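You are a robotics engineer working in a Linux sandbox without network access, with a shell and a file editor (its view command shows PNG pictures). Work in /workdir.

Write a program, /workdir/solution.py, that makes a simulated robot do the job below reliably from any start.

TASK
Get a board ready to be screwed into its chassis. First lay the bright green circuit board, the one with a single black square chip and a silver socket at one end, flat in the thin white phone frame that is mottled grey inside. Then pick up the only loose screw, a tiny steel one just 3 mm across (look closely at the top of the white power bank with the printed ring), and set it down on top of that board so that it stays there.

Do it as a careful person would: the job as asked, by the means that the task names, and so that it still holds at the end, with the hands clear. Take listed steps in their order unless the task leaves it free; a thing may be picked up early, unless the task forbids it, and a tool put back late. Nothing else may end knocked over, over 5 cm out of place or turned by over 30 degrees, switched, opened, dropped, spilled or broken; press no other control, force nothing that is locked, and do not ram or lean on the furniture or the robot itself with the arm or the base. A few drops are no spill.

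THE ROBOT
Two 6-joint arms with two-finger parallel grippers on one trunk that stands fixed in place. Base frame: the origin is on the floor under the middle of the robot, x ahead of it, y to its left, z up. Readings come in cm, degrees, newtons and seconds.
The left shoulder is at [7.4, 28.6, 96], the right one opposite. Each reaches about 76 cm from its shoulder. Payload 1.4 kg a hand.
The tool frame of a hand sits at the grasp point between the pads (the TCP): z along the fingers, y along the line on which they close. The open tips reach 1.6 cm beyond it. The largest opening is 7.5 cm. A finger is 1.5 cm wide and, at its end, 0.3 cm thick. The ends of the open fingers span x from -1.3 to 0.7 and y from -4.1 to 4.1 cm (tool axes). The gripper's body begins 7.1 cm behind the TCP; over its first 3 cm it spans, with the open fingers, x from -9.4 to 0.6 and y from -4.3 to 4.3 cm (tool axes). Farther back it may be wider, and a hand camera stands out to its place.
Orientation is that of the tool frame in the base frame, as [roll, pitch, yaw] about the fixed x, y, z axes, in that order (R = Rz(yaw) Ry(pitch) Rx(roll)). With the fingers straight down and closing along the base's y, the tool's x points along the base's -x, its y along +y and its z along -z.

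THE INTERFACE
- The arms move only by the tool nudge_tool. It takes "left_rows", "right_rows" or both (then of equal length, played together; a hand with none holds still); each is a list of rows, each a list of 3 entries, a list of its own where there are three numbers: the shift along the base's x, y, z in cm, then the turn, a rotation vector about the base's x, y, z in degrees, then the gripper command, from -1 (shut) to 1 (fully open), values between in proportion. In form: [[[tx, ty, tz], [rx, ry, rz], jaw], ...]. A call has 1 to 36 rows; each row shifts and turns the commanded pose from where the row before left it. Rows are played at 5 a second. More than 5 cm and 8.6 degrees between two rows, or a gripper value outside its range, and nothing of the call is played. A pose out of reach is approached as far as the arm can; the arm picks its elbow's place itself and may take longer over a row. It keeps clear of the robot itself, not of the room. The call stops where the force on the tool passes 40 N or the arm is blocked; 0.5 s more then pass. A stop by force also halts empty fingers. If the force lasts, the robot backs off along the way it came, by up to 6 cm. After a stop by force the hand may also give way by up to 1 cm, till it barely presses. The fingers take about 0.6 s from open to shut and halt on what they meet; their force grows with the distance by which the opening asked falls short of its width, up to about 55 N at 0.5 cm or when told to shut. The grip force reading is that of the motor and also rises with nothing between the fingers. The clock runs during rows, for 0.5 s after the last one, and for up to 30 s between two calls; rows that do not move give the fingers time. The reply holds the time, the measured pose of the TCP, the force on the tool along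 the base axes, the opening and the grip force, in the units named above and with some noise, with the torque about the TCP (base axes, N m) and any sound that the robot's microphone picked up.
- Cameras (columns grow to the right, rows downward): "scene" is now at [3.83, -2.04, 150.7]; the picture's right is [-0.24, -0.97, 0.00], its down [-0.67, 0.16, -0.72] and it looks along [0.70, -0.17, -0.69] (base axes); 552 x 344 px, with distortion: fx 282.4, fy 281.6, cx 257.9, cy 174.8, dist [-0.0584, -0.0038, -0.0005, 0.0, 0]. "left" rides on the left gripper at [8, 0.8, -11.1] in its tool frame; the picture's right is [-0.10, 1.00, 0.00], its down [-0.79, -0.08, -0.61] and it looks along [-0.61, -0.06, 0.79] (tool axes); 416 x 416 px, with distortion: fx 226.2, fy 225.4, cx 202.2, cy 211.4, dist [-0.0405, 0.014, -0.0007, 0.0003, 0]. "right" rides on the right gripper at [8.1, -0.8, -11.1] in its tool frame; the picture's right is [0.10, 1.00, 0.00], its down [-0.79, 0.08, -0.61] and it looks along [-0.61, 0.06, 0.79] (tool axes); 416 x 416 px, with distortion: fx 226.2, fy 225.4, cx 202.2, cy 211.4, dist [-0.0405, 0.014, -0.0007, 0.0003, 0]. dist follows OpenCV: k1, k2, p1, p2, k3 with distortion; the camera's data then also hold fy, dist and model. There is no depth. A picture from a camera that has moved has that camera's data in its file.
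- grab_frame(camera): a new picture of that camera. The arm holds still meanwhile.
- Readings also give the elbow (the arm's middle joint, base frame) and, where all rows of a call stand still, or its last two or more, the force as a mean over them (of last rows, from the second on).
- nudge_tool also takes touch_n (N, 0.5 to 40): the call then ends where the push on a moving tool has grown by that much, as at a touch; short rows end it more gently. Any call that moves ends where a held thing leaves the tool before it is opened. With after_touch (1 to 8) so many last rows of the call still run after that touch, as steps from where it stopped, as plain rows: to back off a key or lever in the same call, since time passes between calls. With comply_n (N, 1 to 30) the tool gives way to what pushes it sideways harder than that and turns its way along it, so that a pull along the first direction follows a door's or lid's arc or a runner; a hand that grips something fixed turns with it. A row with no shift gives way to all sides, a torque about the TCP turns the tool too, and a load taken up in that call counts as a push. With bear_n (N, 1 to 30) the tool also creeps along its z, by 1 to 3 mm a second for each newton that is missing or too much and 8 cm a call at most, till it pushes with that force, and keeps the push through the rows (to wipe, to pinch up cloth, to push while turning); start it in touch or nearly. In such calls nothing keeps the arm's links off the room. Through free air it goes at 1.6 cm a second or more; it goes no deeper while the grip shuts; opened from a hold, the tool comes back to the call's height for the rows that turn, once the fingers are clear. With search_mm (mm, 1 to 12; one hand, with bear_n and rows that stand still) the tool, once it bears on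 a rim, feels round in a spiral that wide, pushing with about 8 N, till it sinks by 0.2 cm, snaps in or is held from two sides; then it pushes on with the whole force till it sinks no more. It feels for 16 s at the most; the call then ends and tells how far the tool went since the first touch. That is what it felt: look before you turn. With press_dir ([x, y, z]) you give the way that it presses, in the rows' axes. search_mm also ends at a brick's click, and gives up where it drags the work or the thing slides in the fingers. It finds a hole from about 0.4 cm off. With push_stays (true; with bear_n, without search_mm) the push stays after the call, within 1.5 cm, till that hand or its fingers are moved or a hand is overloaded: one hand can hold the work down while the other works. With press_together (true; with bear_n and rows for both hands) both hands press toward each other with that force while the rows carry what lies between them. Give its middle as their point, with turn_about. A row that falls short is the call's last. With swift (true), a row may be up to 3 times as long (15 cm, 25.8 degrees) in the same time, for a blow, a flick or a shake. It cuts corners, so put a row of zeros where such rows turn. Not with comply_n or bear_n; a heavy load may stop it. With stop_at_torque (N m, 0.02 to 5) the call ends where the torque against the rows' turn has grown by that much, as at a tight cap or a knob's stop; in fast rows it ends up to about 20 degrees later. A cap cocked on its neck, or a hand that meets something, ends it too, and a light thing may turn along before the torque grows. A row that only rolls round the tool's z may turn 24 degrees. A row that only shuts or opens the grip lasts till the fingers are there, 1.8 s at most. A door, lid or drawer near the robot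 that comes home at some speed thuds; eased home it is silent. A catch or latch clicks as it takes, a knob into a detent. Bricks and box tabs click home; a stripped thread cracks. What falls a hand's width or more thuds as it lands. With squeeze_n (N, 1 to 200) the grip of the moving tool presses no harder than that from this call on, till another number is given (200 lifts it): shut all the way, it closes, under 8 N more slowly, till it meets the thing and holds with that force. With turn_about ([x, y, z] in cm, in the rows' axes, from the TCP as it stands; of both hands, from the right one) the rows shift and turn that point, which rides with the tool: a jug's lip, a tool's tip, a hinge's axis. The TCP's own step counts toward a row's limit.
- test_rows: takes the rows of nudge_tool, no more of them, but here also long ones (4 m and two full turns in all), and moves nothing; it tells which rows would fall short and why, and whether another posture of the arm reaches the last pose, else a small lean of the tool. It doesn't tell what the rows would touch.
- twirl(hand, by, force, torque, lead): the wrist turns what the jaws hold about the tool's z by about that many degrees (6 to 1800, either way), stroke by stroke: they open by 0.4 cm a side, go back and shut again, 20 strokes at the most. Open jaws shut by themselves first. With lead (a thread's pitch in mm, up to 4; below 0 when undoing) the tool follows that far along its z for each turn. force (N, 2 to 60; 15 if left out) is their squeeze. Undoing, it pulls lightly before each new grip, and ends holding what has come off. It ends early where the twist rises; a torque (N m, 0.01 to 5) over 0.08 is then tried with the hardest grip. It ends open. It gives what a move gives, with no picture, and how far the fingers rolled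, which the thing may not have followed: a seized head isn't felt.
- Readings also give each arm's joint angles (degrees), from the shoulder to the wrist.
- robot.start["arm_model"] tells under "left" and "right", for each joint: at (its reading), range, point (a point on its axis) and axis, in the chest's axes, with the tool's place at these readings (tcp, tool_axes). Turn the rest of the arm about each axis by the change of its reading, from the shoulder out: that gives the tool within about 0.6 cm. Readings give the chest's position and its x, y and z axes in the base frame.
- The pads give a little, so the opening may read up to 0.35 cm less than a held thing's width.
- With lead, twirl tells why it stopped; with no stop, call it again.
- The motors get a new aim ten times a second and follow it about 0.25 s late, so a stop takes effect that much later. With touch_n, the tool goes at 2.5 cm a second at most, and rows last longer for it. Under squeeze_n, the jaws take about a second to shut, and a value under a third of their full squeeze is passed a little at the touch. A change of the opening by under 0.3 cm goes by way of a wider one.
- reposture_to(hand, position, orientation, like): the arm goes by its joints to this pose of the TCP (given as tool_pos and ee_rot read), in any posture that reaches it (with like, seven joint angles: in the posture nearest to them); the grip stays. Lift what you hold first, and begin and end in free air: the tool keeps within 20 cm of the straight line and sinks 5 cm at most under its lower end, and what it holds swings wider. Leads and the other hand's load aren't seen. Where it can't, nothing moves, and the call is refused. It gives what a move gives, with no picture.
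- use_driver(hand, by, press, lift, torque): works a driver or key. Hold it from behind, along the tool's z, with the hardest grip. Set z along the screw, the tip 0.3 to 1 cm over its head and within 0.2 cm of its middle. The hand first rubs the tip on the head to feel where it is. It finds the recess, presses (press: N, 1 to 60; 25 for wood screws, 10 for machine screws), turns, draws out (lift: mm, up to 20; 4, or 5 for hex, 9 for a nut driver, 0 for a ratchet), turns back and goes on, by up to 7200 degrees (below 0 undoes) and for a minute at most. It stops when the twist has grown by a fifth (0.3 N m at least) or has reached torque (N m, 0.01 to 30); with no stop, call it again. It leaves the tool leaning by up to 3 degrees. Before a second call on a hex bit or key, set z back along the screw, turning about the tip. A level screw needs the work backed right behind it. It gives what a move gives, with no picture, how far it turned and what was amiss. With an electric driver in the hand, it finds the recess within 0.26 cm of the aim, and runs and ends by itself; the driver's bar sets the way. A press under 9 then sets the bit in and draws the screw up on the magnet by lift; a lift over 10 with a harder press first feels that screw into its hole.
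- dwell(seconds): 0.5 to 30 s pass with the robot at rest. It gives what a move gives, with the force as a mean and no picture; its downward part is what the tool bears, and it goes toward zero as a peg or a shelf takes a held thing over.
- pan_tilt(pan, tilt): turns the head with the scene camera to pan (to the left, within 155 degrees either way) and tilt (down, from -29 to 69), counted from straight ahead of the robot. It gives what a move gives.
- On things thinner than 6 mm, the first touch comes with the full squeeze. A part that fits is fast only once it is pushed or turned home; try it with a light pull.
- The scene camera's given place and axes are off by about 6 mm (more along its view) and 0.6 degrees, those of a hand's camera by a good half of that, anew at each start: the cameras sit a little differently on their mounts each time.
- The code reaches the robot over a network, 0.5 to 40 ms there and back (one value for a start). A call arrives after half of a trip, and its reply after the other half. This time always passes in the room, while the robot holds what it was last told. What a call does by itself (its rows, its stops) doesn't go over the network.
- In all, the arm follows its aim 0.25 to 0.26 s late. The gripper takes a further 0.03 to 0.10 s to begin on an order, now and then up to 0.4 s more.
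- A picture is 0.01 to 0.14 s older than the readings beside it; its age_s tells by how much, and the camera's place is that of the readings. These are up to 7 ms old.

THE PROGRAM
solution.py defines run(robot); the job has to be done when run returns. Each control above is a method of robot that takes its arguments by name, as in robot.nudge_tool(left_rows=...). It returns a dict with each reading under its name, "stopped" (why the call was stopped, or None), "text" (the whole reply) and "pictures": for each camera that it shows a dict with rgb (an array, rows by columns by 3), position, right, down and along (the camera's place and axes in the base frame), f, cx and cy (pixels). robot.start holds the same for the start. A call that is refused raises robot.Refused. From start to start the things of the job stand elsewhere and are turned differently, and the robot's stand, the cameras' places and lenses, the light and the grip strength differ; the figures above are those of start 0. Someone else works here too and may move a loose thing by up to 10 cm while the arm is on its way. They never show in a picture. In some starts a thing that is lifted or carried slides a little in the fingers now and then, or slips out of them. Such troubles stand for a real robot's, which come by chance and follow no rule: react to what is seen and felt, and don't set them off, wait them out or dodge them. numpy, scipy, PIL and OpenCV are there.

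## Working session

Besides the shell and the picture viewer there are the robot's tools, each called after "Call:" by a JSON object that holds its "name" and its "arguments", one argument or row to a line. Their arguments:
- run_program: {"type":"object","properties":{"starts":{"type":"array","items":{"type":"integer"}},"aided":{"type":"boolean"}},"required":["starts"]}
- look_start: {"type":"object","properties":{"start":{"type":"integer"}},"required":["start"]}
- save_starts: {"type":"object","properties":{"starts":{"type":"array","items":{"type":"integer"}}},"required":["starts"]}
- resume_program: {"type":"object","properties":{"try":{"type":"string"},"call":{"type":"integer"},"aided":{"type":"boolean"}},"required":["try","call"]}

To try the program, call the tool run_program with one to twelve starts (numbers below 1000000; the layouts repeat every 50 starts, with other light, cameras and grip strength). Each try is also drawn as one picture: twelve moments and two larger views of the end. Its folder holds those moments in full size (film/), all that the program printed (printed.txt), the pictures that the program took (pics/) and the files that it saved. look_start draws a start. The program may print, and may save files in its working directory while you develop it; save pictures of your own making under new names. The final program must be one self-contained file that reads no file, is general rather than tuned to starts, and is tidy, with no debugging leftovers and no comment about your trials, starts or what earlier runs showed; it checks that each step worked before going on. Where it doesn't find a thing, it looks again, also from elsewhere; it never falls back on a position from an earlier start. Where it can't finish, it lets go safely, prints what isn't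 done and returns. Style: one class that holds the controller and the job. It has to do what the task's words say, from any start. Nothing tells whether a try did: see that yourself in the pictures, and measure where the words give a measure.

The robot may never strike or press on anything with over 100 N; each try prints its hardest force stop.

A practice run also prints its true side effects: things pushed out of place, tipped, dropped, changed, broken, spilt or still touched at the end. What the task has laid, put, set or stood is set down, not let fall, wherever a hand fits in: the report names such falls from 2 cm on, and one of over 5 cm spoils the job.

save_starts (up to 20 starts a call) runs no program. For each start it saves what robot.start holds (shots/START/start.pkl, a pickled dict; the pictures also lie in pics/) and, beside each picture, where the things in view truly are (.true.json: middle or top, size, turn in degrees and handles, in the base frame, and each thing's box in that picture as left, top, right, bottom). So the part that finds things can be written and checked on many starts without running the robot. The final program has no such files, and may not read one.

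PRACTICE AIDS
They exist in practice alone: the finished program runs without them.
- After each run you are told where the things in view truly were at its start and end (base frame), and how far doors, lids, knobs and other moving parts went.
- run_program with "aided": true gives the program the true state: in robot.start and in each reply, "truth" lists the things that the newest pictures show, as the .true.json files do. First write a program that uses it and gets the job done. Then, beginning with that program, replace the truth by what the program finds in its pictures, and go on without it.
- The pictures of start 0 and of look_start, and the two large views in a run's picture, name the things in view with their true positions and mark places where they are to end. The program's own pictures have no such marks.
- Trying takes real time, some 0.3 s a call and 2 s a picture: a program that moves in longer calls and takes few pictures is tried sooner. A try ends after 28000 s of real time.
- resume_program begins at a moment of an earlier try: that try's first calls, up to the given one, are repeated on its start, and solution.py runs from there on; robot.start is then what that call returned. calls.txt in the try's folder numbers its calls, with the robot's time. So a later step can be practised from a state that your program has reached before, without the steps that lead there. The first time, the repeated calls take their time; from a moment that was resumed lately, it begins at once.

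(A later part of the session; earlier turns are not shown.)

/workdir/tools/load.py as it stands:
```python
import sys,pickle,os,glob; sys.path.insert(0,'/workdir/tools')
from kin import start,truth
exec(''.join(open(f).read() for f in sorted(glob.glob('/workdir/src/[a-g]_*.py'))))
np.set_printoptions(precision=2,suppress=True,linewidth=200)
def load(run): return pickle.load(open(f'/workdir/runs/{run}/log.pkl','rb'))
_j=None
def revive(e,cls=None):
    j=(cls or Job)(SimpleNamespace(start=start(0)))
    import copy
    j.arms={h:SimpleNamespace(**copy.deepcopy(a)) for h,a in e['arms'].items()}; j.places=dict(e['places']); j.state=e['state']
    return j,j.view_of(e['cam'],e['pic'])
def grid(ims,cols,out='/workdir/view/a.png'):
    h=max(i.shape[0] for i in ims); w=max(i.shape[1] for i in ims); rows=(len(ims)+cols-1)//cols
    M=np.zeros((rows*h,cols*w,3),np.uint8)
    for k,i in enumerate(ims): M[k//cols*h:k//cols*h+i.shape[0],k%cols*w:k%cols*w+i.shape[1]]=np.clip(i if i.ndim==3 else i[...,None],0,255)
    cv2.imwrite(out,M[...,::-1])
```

Call:
{"name": "run_program", "arguments": {
  "starts": [181,151,154,186,187,188,189,220,221,222,223,224]
}}

```text
start 181: the program ran to its end; ended at 274 s after 148 calls; force stops 1, the hardest at 40 N; side effects: none; picture: runs/066_start181/film.png
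truly, at the start (base frame, cm): charging board middle [40.1, -16.1, 76.3], turned 1.0 degrees; white phone frame middle [57.7, -8.0, 76.3], turned -169.0 degrees; wireless power bank middle [42.9, 10.0, 76.9], turned 0.0 degrees; power bank button middle [45.4, 1.9, 77.9], slid to -0.0 (shut 0.0, open 0.2); red opened phone middle [63.5, 2.0, 76.4], turned -90.0 degrees
truly, at the end (base frame, cm): charging board middle [56.5, -8.3, 76.9], turned -170.0 degrees; white phone frame middle [57.7, -8.0, 76.3], turned -169.0 degrees; wireless power bank middle [42.9, 10.0, 76.9], turned 0.0 degrees
truly, parts that move: power bank button slides from 0 (shut) to 2 (open) mm: -0 at the start, -0 to -0 on the way, -0 at the end; hot plate dial turns from -50 (shut) to 50 (open) degrees: -50 at the start, -50 to -50 on the way, -50 at the end; charger lid turns from 0 (shut) to 105 (open) degrees: -0 at the start, -0 to -0 on the way, -0 at the end; alcohol spray bottle trigger turns from 0 (shut) to 20 (open) degrees: -0 at the start, -0 to -0 on the way, -0 at the end; hot plate power button slides from 0 (shut) to 2 (open) mm: -0 at the start, -0 to -0 on the way, -0 at the end

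start 151: the program ran to its end; ended at 163 s after 92 calls; force stops 0; side effects: none; picture: runs/066_start151/film.png
truly, at the start (base frame, cm): charging board middle [37.3, -7.1, 76.3], turned -167.0 degrees; white phone frame middle [53.7, -0.2, 76.3], turned -35.0 degrees; power bank button middle [45.4, 11.9, 77.9], slid to -0.0 (shut 0.0, open 0.2); wireless power bank middle [42.9, 20.0, 76.9], turned 0.0 degrees; red opened phone middle [63.5, 12.0, 76.4], turned -90.0 degrees
truly, at the end (base frame, cm): charging board middle [53.5, 0.0, 76.9], turned 145.0 degrees; white phone frame middle [53.7, -0.2, 76.3], turned -36.0 degrees; wireless power bank middle [42.9, 20.0, 76.9], turned 0.0 degrees
truly, parts that move: power bank button slides from 0 (shut) to 2 (open) mm: -0 at the start, -0 to -0 on the way, -0 at the end; hot plate dial turns from -50 (shut) to 50 (open) degrees: -50 at the start, -50 to -50 on the way, -50 at the end; charger lid turns from 0 (shut) to 105 (open) degrees: -0 at the start, -0 to -0 on the way, -0 at the end; hot plate power button slides from 0 (shut) to 2 (open) mm: -0 at the start, -0 to -0 on the way, -0 at the end; alcohol spray bottle trigger turns from 0 (shut) to 20 (open) degrees: -0 at the start, -0 to -0 on the way, -0 at the end

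start 154: the program ran to its end; ended at 2026 s after 1083 calls; force stops 1, the hardest at 40 N; side effects: none; picture: runs/066_start154/film.png
truly, at the start (base frame, cm): charging board middle [53.5, -16.9, 76.3], turned -58.0 degrees; white phone frame middle [62.5, -3.6, 76.3], turned -16.0 degrees; wireless power bank middle [52.9, 15.0, 76.9], turned 0.0 degrees; power bank button middle [55.4, 6.9, 77.9], slid to -0.0 (shut 0.0, open 0.2)
truly, at the end (base frame, cm): charging board middle [62.9, -3.9, 76.9], turned -16.0 degrees; white phone frame middle [62.4, -3.9, 76.3], turned -16.0 degrees; wireless power bank middle [53.2, 14.8, 76.9], turned -1.0 degrees
truly, parts that move: power bank button slides from 0 (shut) to 2 (open) mm: -0 at the start, -0 to -0 on the way, -0 at the end; hot plate dial turns from -50 (shut) to 50 (open) degrees: -50 at the start, -50 to -50 on the way, -50 at the end; charger lid turns from 0 (shut) to 105 (open) degrees: -0 at the start, -0 to -0 on the way, -0 at the end; hot plate power button slides from 0 (shut) to 2 (open) mm: -0 at the start, -0 to -0 on the way, -0 at the end; charger power button slides from 0 (shut) to 2 (open) mm: -0 at the start, -0 to -0 on the way, -0 at the end; alcohol spray bottle trigger turns from 0 (shut) to 20 (open) degrees: -0 at the start, -0 to -0 on the way, -0 at the end

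start 186: the program ran to its end; ended at 553 s after 308 calls; force stops 0; side effects: none; picture: runs/066_start186/film.png
truly, at the start (base frame, cm): charging board middle [50.2, -22.5, 76.3], turned 41.0 degrees; white phone frame middle [57.7, -9.1, 76.3], turned 156.0 degrees; wireless power bank middle [42.9, 15.0, 76.9], turned 0.0 degrees; power bank button middle [45.4, 6.9, 77.9], slid to -0.0 (shut 0.0, open 0.2); red opened phone middle [63.5, 7.0, 76.4], turned -90.0 degrees; charger power button middle [77.7, -28.2, 78.5], slid to -0.0 (shut 0.0, open 0.2)
truly, at the end (base frame, cm): charging board middle [57.3, -8.6, 76.9], turned 155.0 degrees; white phone frame middle [57.8, -8.8, 76.3], turned 154.0 degrees; wireless power bank middle [42.9, 15.1, 76.9], turned 0.0 degrees
truly, parts that move: power bank button slides from 0 (shut) to 2 (open) mm: -0 at the start, -0 to -0 on the way, -0 at the end; charger power button slides from 0 (shut) to 2 (open) mm: -0 at the start, -0 to -0 on the way, -0 at the end; hot plate dial turns from -50 (shut) to 50 (open) degrees: -50 at the start, -50 to -50 on the way, -50 at the end; charger lid turns from 0 (shut) to 105 (open) degrees: -0 at the start, -0 to -0 on the way, -0 at the end; hot plate power button slides from 0 (shut) to 2 (open) mm: -0 at the start, -0 to -0 on the way, -0 at the end; alcohol spray bottle trigger turns from 0 (shut) to 20 (open) degrees: -0 at the start, -0 to -0 on the way, -0 at the end

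start 187: the program ran to its end; ended at 184 s after 101 calls; force stops 0; side effects: none; picture: runs/066_start187/film.png
truly, at the start (base frame, cm): charging board middle [42.6, -24.0, 76.3], turned -94.0 degrees; white phone frame middle [50.6, -9.9, 76.3], turned -167.0 degrees; wireless power bank middle [52.9, 10.0, 76.9], turned 0.0 degrees; power bank button middle [55.4, 1.9, 77.9], slid to -0.0 (shut 0.0, open 0.2)
truly, at the end (base frame, cm): charging board middle [50.4, -10.1, 76.9], turned -167.0 degrees; white phone frame middle [50.6, -9.9, 76.3], turned -167.0 degrees; wireless power bank middle [52.9, 10.0, 76.9], turned 0.0 degrees
truly, parts that move: power bank button slides from 0 (shut) to 2 (open) mm: -0 at the start, -0 to -0 on the way, -0 at the end; hot plate dial turns from -50 (shut) to 50 (open) degrees: -50 at the start, -50 to -50 on the way, -50 at the end; hot plate power button slides from 0 (shut) to 2 (open) mm: -0 at the start, -0 to -0 on the way, -0 at the end; charger power button slides from 0 (shut) to 2 (open) mm: -0 at the start, -0 to -0 on the way, -0 at the end

start 188: the program ran to its end; ended at 345 s after 203 calls; force stops 0; side effects: none; picture: runs/066_start188/film.png
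truly, at the start (base frame, cm): charging board middle [38.8, -21.3, 76.3], turned 22.0 degrees; white phone frame middle [56.5, -11.0, 76.3], turned -59.0 degrees; wireless power bank middle [42.9, 15.0, 76.9], turned 0.0 degrees; power bank button middle [45.4, 6.9, 77.9], slid to -0.0 (shut 0.0, open 0.2); red opened phone middle [63.5, 7.0, 76.4], turned -90.0 degrees
truly, at the end (base frame, cm): charging board middle [52.5, -19.2, 76.9], turned 124.0 degrees; white phone frame middle [52.4, -19.1, 76.3], turned -56.0 degrees; wireless power bank middle [42.8, 14.7, 76.9], turned 0.0 degrees; power bank button middle [45.3, 6.6, 77.9], slid to -0.0 (shut 0.0, open 0.2)
truly, parts that move: power bank button slides from 0 (shut) to 2 (open) mm: -0 at the start, -0 to -0 on the way, -0 at the end; hot plate dial turns from -50 (shut) to 50 (open) degrees: -50 at the start, -50 to -50 on the way, -50 at the end; charger lid turns from 0 (shut) to 105 (open) degrees: -0 at the start, -0 to -0 on the way, -0 at the end; hot plate power button slides from 0 (shut) to 2 (open) mm: -0 at the start, -0 to -0 on the way, -0 at the end; charger power button slides from 0 (shut) to 2 (open) mm: -0 at the start, -0 to -0 on the way, -0 at the end; alcohol spray bottle trigger turns from 0 (shut) to 20 (open) degrees: -0 at the start, -0 to -0 on the way, -0 at the end

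start 189: the program ran to its end; ended at 492 s after 284 calls; force stops 0; side effects: none; picture: runs/066_start189/film.png
truly, at the start (base frame, cm): charging board middle [39.0, -25.5, 76.3], turned -140.0 degrees; white phone frame middle [44.1, -7.2, 76.3], turned -93.0 degrees; power bank button middle [50.4, 6.9, 77.9], slid to -0.0 (shut 0.0, open 0.2); wireless power bank middle [47.9, 15.0, 76.9], turned 0.0 degrees
truly, at the end (base frame, cm): charging board middle [44.6, -7.2, 76.9], turned -92.0 degrees; white phone frame middle [44.2, -7.0, 76.3], turned -93.0 degrees; wireless power bank middle [48.1, 15.4, 76.9], turned 0.0 degrees
truly, parts that move: power bank button slides from 0 (shut) to 2 (open) mm: -0 at the start, -0 to -0 on the way, -0 at the end; hot plate dial turns from -50 (shut) to 50 (open) degrees: -50 at the start, -50 to -50 on the way, -50 at the end; hot plate power button slides from 0 (shut) to 2 (open) mm: -0 at the start, -0 to -0 on the way, -0 at the end; charger power button slides from 0 (shut) to 2 (open) mm: -0 at the start, -0 to -0 on the way, -0 at the end; charger lid turns from 0 (shut) to 105 (open) degrees: -0 at the start, -0 to -0 on the way, -0 at the end

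start 220: the program ran to its end; ended at 369 s after 200 calls; force stops 0; side effects: none; picture: runs/066_start220/film.png
truly, at the start (base frame, cm): charging board middle [44.5, -17.5, 76.3], turned 77.0 degrees; white phone frame middle [57.2, -7.6, 76.3], turned -116.0 degrees; power bank button middle [45.4, 6.9, 77.9], slid to -0.0 (shut 0.0, open 0.2); wireless power bank middle [42.9, 15.0, 76.9], turned 0.0 degrees; red opened phone middle [63.5, 7.0, 76.4], turned -90.0 degrees
truly, at the end (base frame, cm): charging board middle [59.3, -13.9, 76.9], turned 65.0 degrees; white phone frame middle [59.1, -14.1, 76.3], turned -115.0 degrees; wireless power bank middle [42.9, 14.9, 76.9], turned 0.0 degrees
truly, parts that move: power bank button slides from 0 (shut) to 2 (open) mm: -0 at the start, -0 to -0 on the way, -0 at the end; hot plate dial turns from -50 (shut) to 50 (open) degrees: -50 at the start, -50 to -50 on the way, -50 at the end; charger lid turns from 0 (shut) to 105 (open) degrees: -0 at the start, -0 to -0 on the way, -0 at the end; alcohol spray bottle trigger turns from 0 (shut) to 20 (open) degrees: -0 at the start, -0 to -0 on the way, -0 at the end; hot plate power button slides from 0 (shut) to 2 (open) mm: -0 at the start, -0 to -0 on the way, -0 at the end; charger power button slides from 0 (shut) to 2 (open) mm: -0 at the start, -0 to -0 on the way, -0 at the end

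start 221: the program ran to its end; ended at 222 s after 130 calls; force stops 0; side effects: none; picture: runs/066_start221/film.png
truly, at the start (base frame, cm): charging board middle [36.4, -8.7, 76.3], turned -123.0 degrees; white phone frame middle [48.0, -7.0, 76.3], turned -90.0 degrees; wireless power bank middle [42.9, 10.0, 76.9], turned 0.0 degrees; power bank button middle [45.4, 1.9, 77.9], slid to -0.0 (shut 0.0, open 0.2); red opened phone middle [63.5, 2.0, 76.4], turned -90.0 degrees
truly, at the end (base frame, cm): charging board middle [48.3, -7.1, 76.9], turned -90.0 degrees; white phone frame middle [48.0, -7.0, 76.3], turned -90.0 degrees; wireless power bank middle [42.9, 10.0, 76.9], turned 0.0 degrees
truly, parts that move: power bank button slides from 0 (shut) to 2 (open) mm: -0 at the start, -0 to -0 on the way, -0 at the end; hot plate dial turns from -50 (shut) to 50 (open) degrees: -50 at the start, -50 to -50 on the way, -50 at the end; hot plate power button slides from 0 (shut) to 2 (open) mm: -0 at the start, -0 to -0 on the way, -0 at the end; charger lid turns from 0 (shut) to 105 (open) degrees: -0 at the start, -0 to -0 on the way, -0 at the end; charger power button slides from 0 (shut) to 2 (open) mm: -0 at the start, -0 to -0 on the way, -0 at the end

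start 222: the program ran to its end; ended at 263 s after 134 calls; force stops 0; side effects: none; picture: runs/066_start222/film.png
truly, at the start (base frame, cm): charging board middle [35.3, -13.2, 76.3], turned -11.0 degrees; white phone frame middle [53.5, -5.1, 76.3], turned 18.0 degrees; power bank button middle [45.4, 11.9, 77.9], slid to -0.0 (shut 0.0, open 0.2); wireless power bank middle [42.9, 20.0, 76.9], turned 0.0 degrees; red opened phone middle [63.5, 12.0, 76.4], turned -90.0 degrees
truly, at the end (base frame, cm): charging board middle [60.3, 1.5, 76.9], turned 17.0 degrees; white phone frame middle [60.4, 1.9, 76.3], turned 16.0 degrees; wireless power bank middle [42.9, 20.0, 76.9], turned 0.0 degrees; power bank button middle [45.4, 11.9, 77.9], slid to -0.0 (shut 0.0, open 0.2)
truly, parts that move: power bank button slides from 0 (shut) to 2 (open) mm: -0 at the start, -0 to -0 on the way, -0 at the end; hot plate dial turns from -50 (shut) to 50 (open) degrees: -50 at the start, -50 to -50 on the way, -50 at the end; charger lid turns from 0 (shut) to 105 (open) degrees: -0 at the start, -0 to -0 on the way, -0 at the end; hot plate power button slides from 0 (shut) to 2 (open) mm: -0 at the start, -0 to -0 on the way, -0 at the end; charger power button slides from 0 (shut) to 2 (open) mm: -0 at the start, -0 to -0 on the way, -0 at the end; alcohol spray bottle trigger turns from 0 (shut) to 20 (open) degrees: -0 at the start, -0 to -0 on the way, -0 at the end

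start 223: the program ran to its end; ended at 197 s after 121 calls; force stops 0; side effects: none; picture: runs/066_start223/film.png
truly, at the start (base frame, cm): charging board middle [40.5, -29.1, 76.3], turned -76.0 degrees; white phone frame middle [54.9, -15.8, 76.3], turned 111.0 degrees; power bank button middle [50.4, 6.9, 77.9], slid to -0.0 (shut 0.0, open 0.2); wireless power bank middle [47.9, 15.0, 76.9], turned 0.0 degrees
truly, at the end (base frame, cm): charging board middle [55.1, -16.0, 76.9], turned -69.0 degrees; white phone frame middle [54.9, -15.8, 76.3], turned 111.0 degrees; wireless power bank middle [48.0, 15.1, 76.9], turned 0.0 degrees
truly, parts that move: power bank button slides from 0 (shut) to 2 (open) mm: -0 at the start, -0 to -0 on the way, -0 at the end; hot plate dial turns from -50 (shut) to 50 (open) degrees: -50 at the start, -50 to -50 on the way, -50 at the end; charger lid turns from 0 (shut) to 105 (open) degrees: -0 at the start, -0 to -0 on the way, -0 at the end; hot plate power button slides from 0 (shut) to 2 (open) mm: -0 at the start, -0 to -0 on the way, -0 at the end; charger power button slides from 0 (shut) to 2 (open) mm: -0 at the start, -0 to -0 on the way, -0 at the end

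start 224: the program ran to its end; ended at 248 s after 147 calls; force stops 0; side effects: none; picture: runs/066_start224/film.png
truly, at the start (base frame, cm): charging board middle [37.6, -15.4, 76.3], turned -170.0 degrees; white phone frame middle [61.6, -11.4, 76.3], turned -66.0 degrees; wireless power bank middle [47.9, 10.0, 76.9], turned 0.0 degrees; power bank button middle [50.4, 1.9, 77.9], slid to -0.0 (shut 0.0, open 0.2); red opened phone middle [68.5, 2.0, 76.4], turned -90.0 degrees
truly, at the end (base frame, cm): charging board middle [56.1, -10.7, 76.9], turned 114.0 degrees; white phone frame middle [56.0, -10.6, 76.3], turned -68.0 degrees; wireless power bank middle [48.3, 10.6, 76.9], turned -1.0 degrees
truly, parts that move: power bank button slides from 0 (shut) to 2 (open) mm: -0 at the start, -0 to -0 on the way, -0 at the end; hot plate dial turns from -50 (shut) to 50 (open) degrees: -50 at the start, -50 to -50 on the way, -50 at the end; charger lid turns from 0 (shut) to 105 (open) degrees: -0 at the start, -0 to -0 on the way, -0 at the end; hot plate power button slides from 0 (shut) to 2 (open) mm: -0 at the start, -0 to -0 on the way, -0 at the end; charger power button slides from 0 (shut) to 2 (open) mm: -0 at the start, -0 to -0 on the way, -0 at the end; alcohol spray bottle trigger turns from 0 (shut) to 20 (open) degrees: -0 at the start, -0 to -0 on the way, -0 at the end
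```

```bash
cd /workdir && cat tools/story.py tools/fin.py; python3 tools/story.py 066 | cut -c1-900
```

```text
import sys,glob,re
for d in sorted(glob.glob(f'/workdir/runs/{sys.argv[1]}*'),key=lambda d:int(d.split('start')[1])):
    ev=[]; k=0
    for l in open(d+'/out.txt').read().splitlines():
        m=re.search(r'look#(\d+)',l)
        if m: k=m[1]
        if l.startswith('Trouble'): ev.append('!'+re.sub(r'(the |hand |stopped|\(.*\)|; .*)','',l[9:])[:34].strip(' .:'))
        elif l.startswith(('TOSS','STANDUP','Not done','Traceback')): ev.append(l.replace('STANDUP ','UP'))
        elif l.startswith('STATE'): ev.append('t'+l.split()[-1])
        elif l.startswith('FOUND'): v=re.findall(r'-?\d+\.\d*',l); ev.append('#%s %s(%.0f,%.0f)'%(k,l.split()[-1][:2],float(v[0]),float(v[1])))
        elif 'PICKED' in l: ev.append('P%s%s %s/%.0f'%(l.split()[3],l.split()[2],l.split(' op ')[1].split()[0],float(l.split(' op ')[1].split()[1])))
    print(d[14:],' '.join(ev)[:int(sys.argv[2]) if len(sys.argv)>2 else 1500]); print()
import sys; sys.path.insert(0,'/workdir/tools')
from load import *
import re
# fin.py run: the program's own last look at the board, charted on the frame, with the spot it takes for the screw
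ims=[]
for d in sorted(glob.glob(f'/workdir/runs/{sys.argv[1]}_*'),key=lambda d:int(d.split('start')[1])):
    r=d.split('/')[-1]; L=load(r); o=open(d+'/out.txt').read()
    k=int(re.findall(r'look#(\d+)',o[:o.rindex('specks board')])[-1]); j,v=revive(L[k]); S=L[-1]['screw']
    c=re.findall(r'CLOSE.*\n.*look#(\d+)',o)
    if c: j,v=revive(L[int(c[-1])]); S=L[int(c[-1])]['screw']
    j.orient(v,FRAME); c=j.chart(v,raised(j.places['frame'],.8),16,8.5)
    im=cv2.resize(255*(c.rgb/np.percentile(c.rgb,99.5)).clip(0,1)**.8,None,fx=1.15,fy=1.15,interpolation=cv2.INTER_CUBIC)
    cv2.putText(im,r[4:],(3,14),0,.5,(255,255,0),1); ims.append(im)
grid(ims,4)
066_start151 #10 ba(43,21) Pl14 0.03/14 #16 bo(52,-1)

066_start154 #10 ba(53,17) Pl20 0.22/19 #17 ba(53,16) Pl20 0.22/18 UP2 #24 ba(53,17) !fingers missed screw #33 ba(53,16) !fingers missed screw #46 ba(53,15) Pl22 0.21/10 UP3 #54 ba(53,15) Pl44 0.06/6 #61 No(45,1) !right doesn't come down where it s #73 No(45,1) !right doesn't come down where it s #86 No(44,1) Pr18 0.22/22 UP4 #105 No(44,2) Pl0 0.24/16 #130 No(49,0) !right :  in row 3 #136 No(48,-0) Pr18 0.22/11 UP5 #139 No(48,-0) !fingers missed screw #147 No(48,-0) !fingers missed screw #155 No(48,-0) Pr18 0.04/12 #160 bo(65,-6)

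066_start181 #10 ba(43,11) !fingers missed screw #19 ba(42,10) Pl14 0.07/10 #26 bo(54,-8)

066_start186 !right hand's camera doesn't find b !right :  in row 8 : held thing lef !right :  in row 8 : held thing lef !right :  in row 8 : held thing lef !right :  in row 3 : held thing lef !right :  in row 8 : held thing lef !right :  in row 14 : held thing le #59 ba(44,17) Pl16 0.06/11 #68 bo(55,-8)

066_start187 #10 ba(54,13) Pl20 0.08/9 #17 bo(49,-9)

066_start188 !right hand's camera doesn't find f #14 ba(43,17) !fingers missed screw #22 ba(43,17) Pl14 0.06/9 #29 No(37,-0) Pr14 0.06/7 #34 bo(51,-18)

066_start189 !right :  in row 10 : held thing le !right :  in row 8 : held thing lef #24 ba(48,17) !fingers missed screw #35 ba(49,17) !fingers missed screw #44 ba(49,18) Pl14 0.06/12 #52 bo(43,-9)

066_start220 #11 ba(43,17) !fingers missed screw #19 ba(43,17) !fingers missed screw #27 ba(44,17) !fingers missed screw #36 ba(44,17) Pl22 0.06/11 #42 bo(59,-11)

066_start221 !right :  in row 8 : held thing lef #17 ba(43,13) Pl14 0.08/5 #24 bo(47,-9)

066_start222 !frame is out of reach with this gr !left :  in row 8 : held thing left #21 ba(43,22) Pl14 0.04/14 #27 bo(62,2)

066_start223 #10 ba(48,17) Pl20 0.06/6 #19 bo(55,-14)

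066_start224 #11 ba(48,12) Pl18 0.09/6 #22 bo(57,-9)
```

```bash
cd /workdir && python3 tools/fin.py 066; grep -n "plan\|Trouble\|jaw 0.0\|^survey" runs/066_start186/out.txt | cut -c1-210 | head -40
```

```text
2:survey {'power bank': (array([42.5 , 15.55, 76.  ]), 90), 'frame': (array([57.5, -9. , 76. ]), 156), 'board': (array([ 49.95, -22.5 ,  76.  ]), 41)}
4:plan right w 1.35 [ 3.8  -0.18  0.35] face -90 lean 18 0.5s
7:plan right w 1.35 [ 3.8  -0.18  0.35] face -90 lean 18 0.3s
24:Trouble: the right hand's camera doesn't find the board.
27:survey {'power bank': (array([42.5 , 15.55, 76.  ]), 90), 'frame': (array([57.5, -9. , 76. ]), 156), 'board': (array([ 40.85, -22.5 ,  76.  ]), 50)}
29:plan right w 1.35 [ 3.8  -0.13  0.28] face -90 lean 12 0.3s
32:plan right w 1.35 [ 3.8  -0.18  0.35] face -90 lean 18 0.3s
52:    jaw 0.0 r true [ 43.98 -19.64  76.35] lag [0.39 0.21 0.54] [ 0.2 -0.7  0. ] F [-2.16, -0.67, 2.13] op 1.33 13.0  94.7
54:Trouble: the right hand stopped: stopped in row 8 (right hand): the held thing left the tool; the commanded pose is now the measured one.
57:survey {'power bank': (array([42.5 , 15.55, 76.  ]), 90), 'frame': (array([57.5, -9. , 76. ]), 156), 'board': (array([ 41.55, -22.5 ,  76.  ]), 49)}
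59:plan right w 1.35 [ 3.8  -0.13  0.28] face -90 lean 12 0.3s
62:plan right w 1.35 [ 3.8  -0.18  0.35] face -90 lean 18 0.3s
82:    jaw 0.0 r true [ 44.79 -19.28  76.36] lag [0.44 0.21 0.55] [ 0.3 -0.9  0.2] F [-2.75, -0.88, 2.23] op 1.33 12.2  144.2
84:Trouble: the right hand stopped: stopped in row 8 (right hand): the held thing left the tool; the commanded pose is now the measured one.
87:survey {'power bank': (array([42.5 , 15.55, 76.  ]), 90), 'frame': (array([57.5, -9. , 76. ]), 156), 'board': (array([ 42.6, -21.8,  76. ]), 49)}
89:plan right w 1.35 [ 3.8  -0.13  0.28] face -90 lean 12 0.2s
92:plan right w 1.35 [ 3.8  -0.18  0.35] face -90 lean 18 0.3s
112:    jaw 0.0 r true [ 45.77 -19.03  76.33] lag [0.31 0.12 0.56] [ 0.4 -0.8 -0. ] F [-1.44, -0.05, 1.53] op 1.33 13.6  194.2
114:Trouble: the right hand stopped: stopped in row 8 (right hand): the held thing left the tool; the commanded pose is now the measured one.
117:survey {'power bank': (array([42.5 , 15.55, 76.  ]), 90), 'frame': (array([57.5, -9. , 76. ]), 156), 'board': (array([ 43.65, -21.45,  76.  ]), 48)}
119:plan right w 1.35 [ 3.8  -0.13  0.28] face -90 lean 12 0.2s
122:plan right w 1.35 [ 3.8  -0.18  0.35] face -90 lean 18 0.4s
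142:    jaw 0.0 r true [ 46.84 -18.6   76.33] lag [0.29 0.15 0.56] [ 0.3 -0.7  0.2] F [0.92, 0.58, 2.1] op 1.33 11.8  244.0
145:Trouble: the right hand stopped: stopped in row 3 (right hand): the held thing left the tool; the commanded pose is now the measured one.
148:survey {'power bank': (array([42.5 , 15.55, 76.  ]), 90), 'frame': (array([57.5, -9. , 76. ]), 156), 'board': (array([ 45.4, -21.1,  76. ]), 51)}
150:plan right w 1.35 [ 3.8  -0.13  0.28] face -90 lean 12 0.2s
153:plan right w 1.35 [ 3.8  -0.18  0.35] face -90 lean 18 0.2s
173:    jaw 0.0 r true [ 48.15 -18.12  76.31] lag [0.28 0.05 0.64] [ 0.4 -0.6  0.2] F [-1.52, -0.4, 1.38] op 1.33 13.2  293.9
176:Trouble: the right hand stopped: stopped in row 8 (right hand): the held thing left the tool; the commanded pose is now the measured one.
179:survey {'power bank': (array([42.5 , 15.55, 76.  ]), 90), 'frame': (array([57.5, -9. , 76. ]), 156), 'board': (array([ 48.9, -19. ,  76. ]), 58)}
181:plan right w 1.35 [ 3.8  -0.13  0.28] face -90 lean 12 0.3s
184:plan right w 1.35 [ 3.8  -0.18  0.35] face -90 lean 18 0.3s
204:    jaw 0.0 r true [ 51.29 -15.88  76.35] lag [0.44 0.17 0.8 ] [ 0.4 -1.5 -0.2] F [1.99, 0.69, 1.73] op 1.33 13.4  346.4
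207:Trouble: the right hand stopped: stopped in row 14 (right hand): the held thing left the tool; the commanded pose is now the measured one.
210:survey {'power bank': (array([42.5 , 15.55, 76.  ]), 90), 'frame': (array([57.85, -8.65, 76.  ]), 156), 'board': (array([ 52.75, -15.85,  76.  ]), 95)}
212:plan right w 1.35 [ 3.8  -0.18  0.35] face -90 lean 18 0.3s
215:plan right w 1.35 [ 3.8  -0.18  0.35] face -90 lean 18 0.4s
232:    jaw 0.0 r true [ 52.8  -11.9   76.82] lag [0.2  0.02 0.57] [ 0.  -0.7 -0.2] F [1.05, 0.55, 1.63] op 1.33 13.3  399.6
288:    jaw 0.0 l true [43.58 16.35 78.19] lag [ 0.21 -0.01  0.47] [ 0.  -0.7 -0. ] F [-0.97, 0.46, 2.09] op 0.06 10.8  490.6
```

```bash
cd /workdir && cat tools/load.py | tail -8; ls -la view
```

```text
    import copy
    j.arms={h:SimpleNamespace(**copy.deepcopy(a)) for h,a in e['arms'].items()}; j.places=dict(e['places']); j.state=e['state']
    return j,j.view_of(e['cam'],e['pic'])
def grid(ims,cols,out='/workdir/view/a.png'):
    h=max(i.shape[0] for i in ims); w=max(i.shape[1] for i in ims); rows=(len(ims)+cols-1)//cols
    M=np.zeros((rows*h,cols*w,3),np.uint8)
    for k,i in enumerate(ims): M[k//cols*h:k//cols*h+i.shape[0],k%cols*w:k%cols*w+i.shape[1]]=np.clip(i if i.ndim==3 else i[...,None],0,255)
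    cv2.imwrite(out,M[...,::-1])
total 7464
drwxr-xr-x  2 agent agent    4096 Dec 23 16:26 .
drwxr-xr-x 18 agent agent    4096 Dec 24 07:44 ..
-rw-r--r--  1 agent agent 1353959 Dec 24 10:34 a.png
-rw-r--r--  1 agent agent  622405 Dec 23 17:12 b.png
-rw-r--r--  1 agent agent  583391 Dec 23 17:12 c.png
-rw-r--r--  1 agent agent 2523557 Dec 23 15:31 m0.png
-rw-r--r--  1 agent agent 2540361 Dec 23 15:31 m1.png
```

View /workdir/view/a.png

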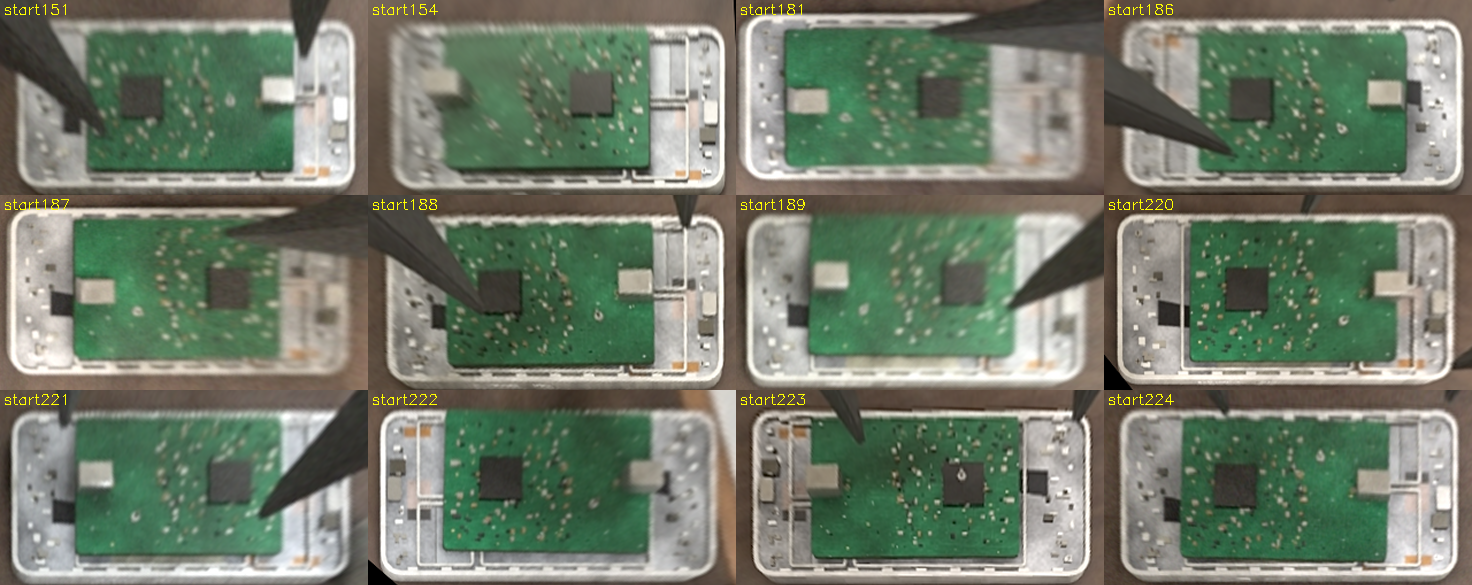

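```bash
cd /workdir && sed -n 44,56p runs/066_start186/out.txt | cut -c1-220; sed -n 172,178p runs/066_start186/out.txt | cut -c1-220; grep -c "left the tool; the commanded" runs/0{48,49,50,51,52,66}_*/out.txt | awk -F: '{print $2}' | sort | uniq -c; grep -h "stopped in row" runs/0{48,49,50,51,52,66}_*/out.txt | grep Trouble | sed 's/.*row \([0-9]*\).*): \(.\{20\}\).*/\1 \2/' | sort | uniq -c | sort -rn | head
```

```text
    spot board [ 41.28 -22.68  76.  ] 51.5 err [-1.41  1.42  0.   -0.34] q [ 16.6  28.  108.4  26.2 103.6  54.1]
    poised r true [ 44.32 -19.63  77.64] lag [-0.17  0.1   0.09] [0.1 0.  0. ] F [-1.5, -0.5, 0.8] op 3.5 0.0  85.5
    trace z-floor/aim-floor 0.68/0.50 0.45/0.15 0.36/-0.20 0.31/-0.55 0.28/-0.86 0.34/-0.13
    down r true [ 43.8  -19.76  76.18] lag [0.21 0.09 0.47] [ 0.2 -0.6  0.1] F [-3.1, -1.8, 1.7] op 3.5 0.2  91.6
  look#13 right t=92 
    spot board [ 41.16 -22.53  76.  ] 51.5 err [-1.69  1.33  0.   -0.24] q [ 16.4  33.5 108.3  26.5 103.7  53.8]
    sighted miss [-0.13  0.01  0.11]
    landed miss [ 0.13 -0.09 -0.07] [-0.4  0.5 -0. ] r true [ 43.8  -19.76  76.28] lag [0.21 0.09 0.47] [ 0.2 -0.6  0.1] F [-3.1, -1.8, 1.7] op 3.5 0.2  91.6
    jaw 0.0 r true [ 43.98 -19.64  76.35] lag [0.39 0.21 0.54] [ 0.2 -0.7  0. ] F [-2.16, -0.67, 2.13] op 1.33 13.0  94.7
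    TEXT ['stopped in row 8 (right hand): the held thing left the tool; the commanded pose is now the measured one']
Trouble: the right hand stopped: stopped in row 8 (right hand): the held thing left the tool; the commanded pose is now the measured one.
    jaw 7.5 r true [ 45.37 -19.17  79.52] lag [-0.01 -0.   -0.  ] [-0.1  0.1 -0. ] F [-1.13, -0.59, -0.1] op 7.5 0.1  98.6
  look#14 scene t=106 
    landed miss [-0.11 -0.13 -0.05] [-0.3  0.6  0.2] r true [ 48.08 -18.12  76.3 ] lag [0.21 0.05 0.63] [ 0.2 -0.6  0.1] F [0.3, -0.3, 2.1] op 3.6 0.0  290.9
    jaw 0.0 r true [ 48.15 -18.12  76.31] lag [0.28 0.05 0.64] [ 0.4 -0.6  0.2] F [-1.52, -0.4, 1.38] op 1.33 13.2  293.9
    seat (0.0, [0, 0, 0, 0]) grip [ 3.8  -0.18  0.35] [-14.13 -14.13 -89.19]
    TEXT ['stopped in row 8 (right hand): the held thing left the tool; the commanded pose is now the measured one']
Trouble: the right hand stopped: stopped in row 8 (right hand): the held thing left the tool; the commanded pose is now the measured one.
    jaw 7.5 r true [ 51.07 -14.15  80.35] lag [-0.05 -0.05 -0.09] [-0.   0.  -0.2] F [2.92, 1.06, -0.7] op 7.5 0.1  299.7
  look#42 scene t=307 
     41 0
      1 12
     19 2
      3 4
     11 8 the held thing left 
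      3 7 the held thing left 
      2 4 the held thing left 
      2 17 the held thing left 
      2 15 the held thing left 
      2 14 the held thing left 
      2 13 the held thing left 
      2 10 the held thing left 
      1 5 the held thing left 
      1 3 the held thing left 
```

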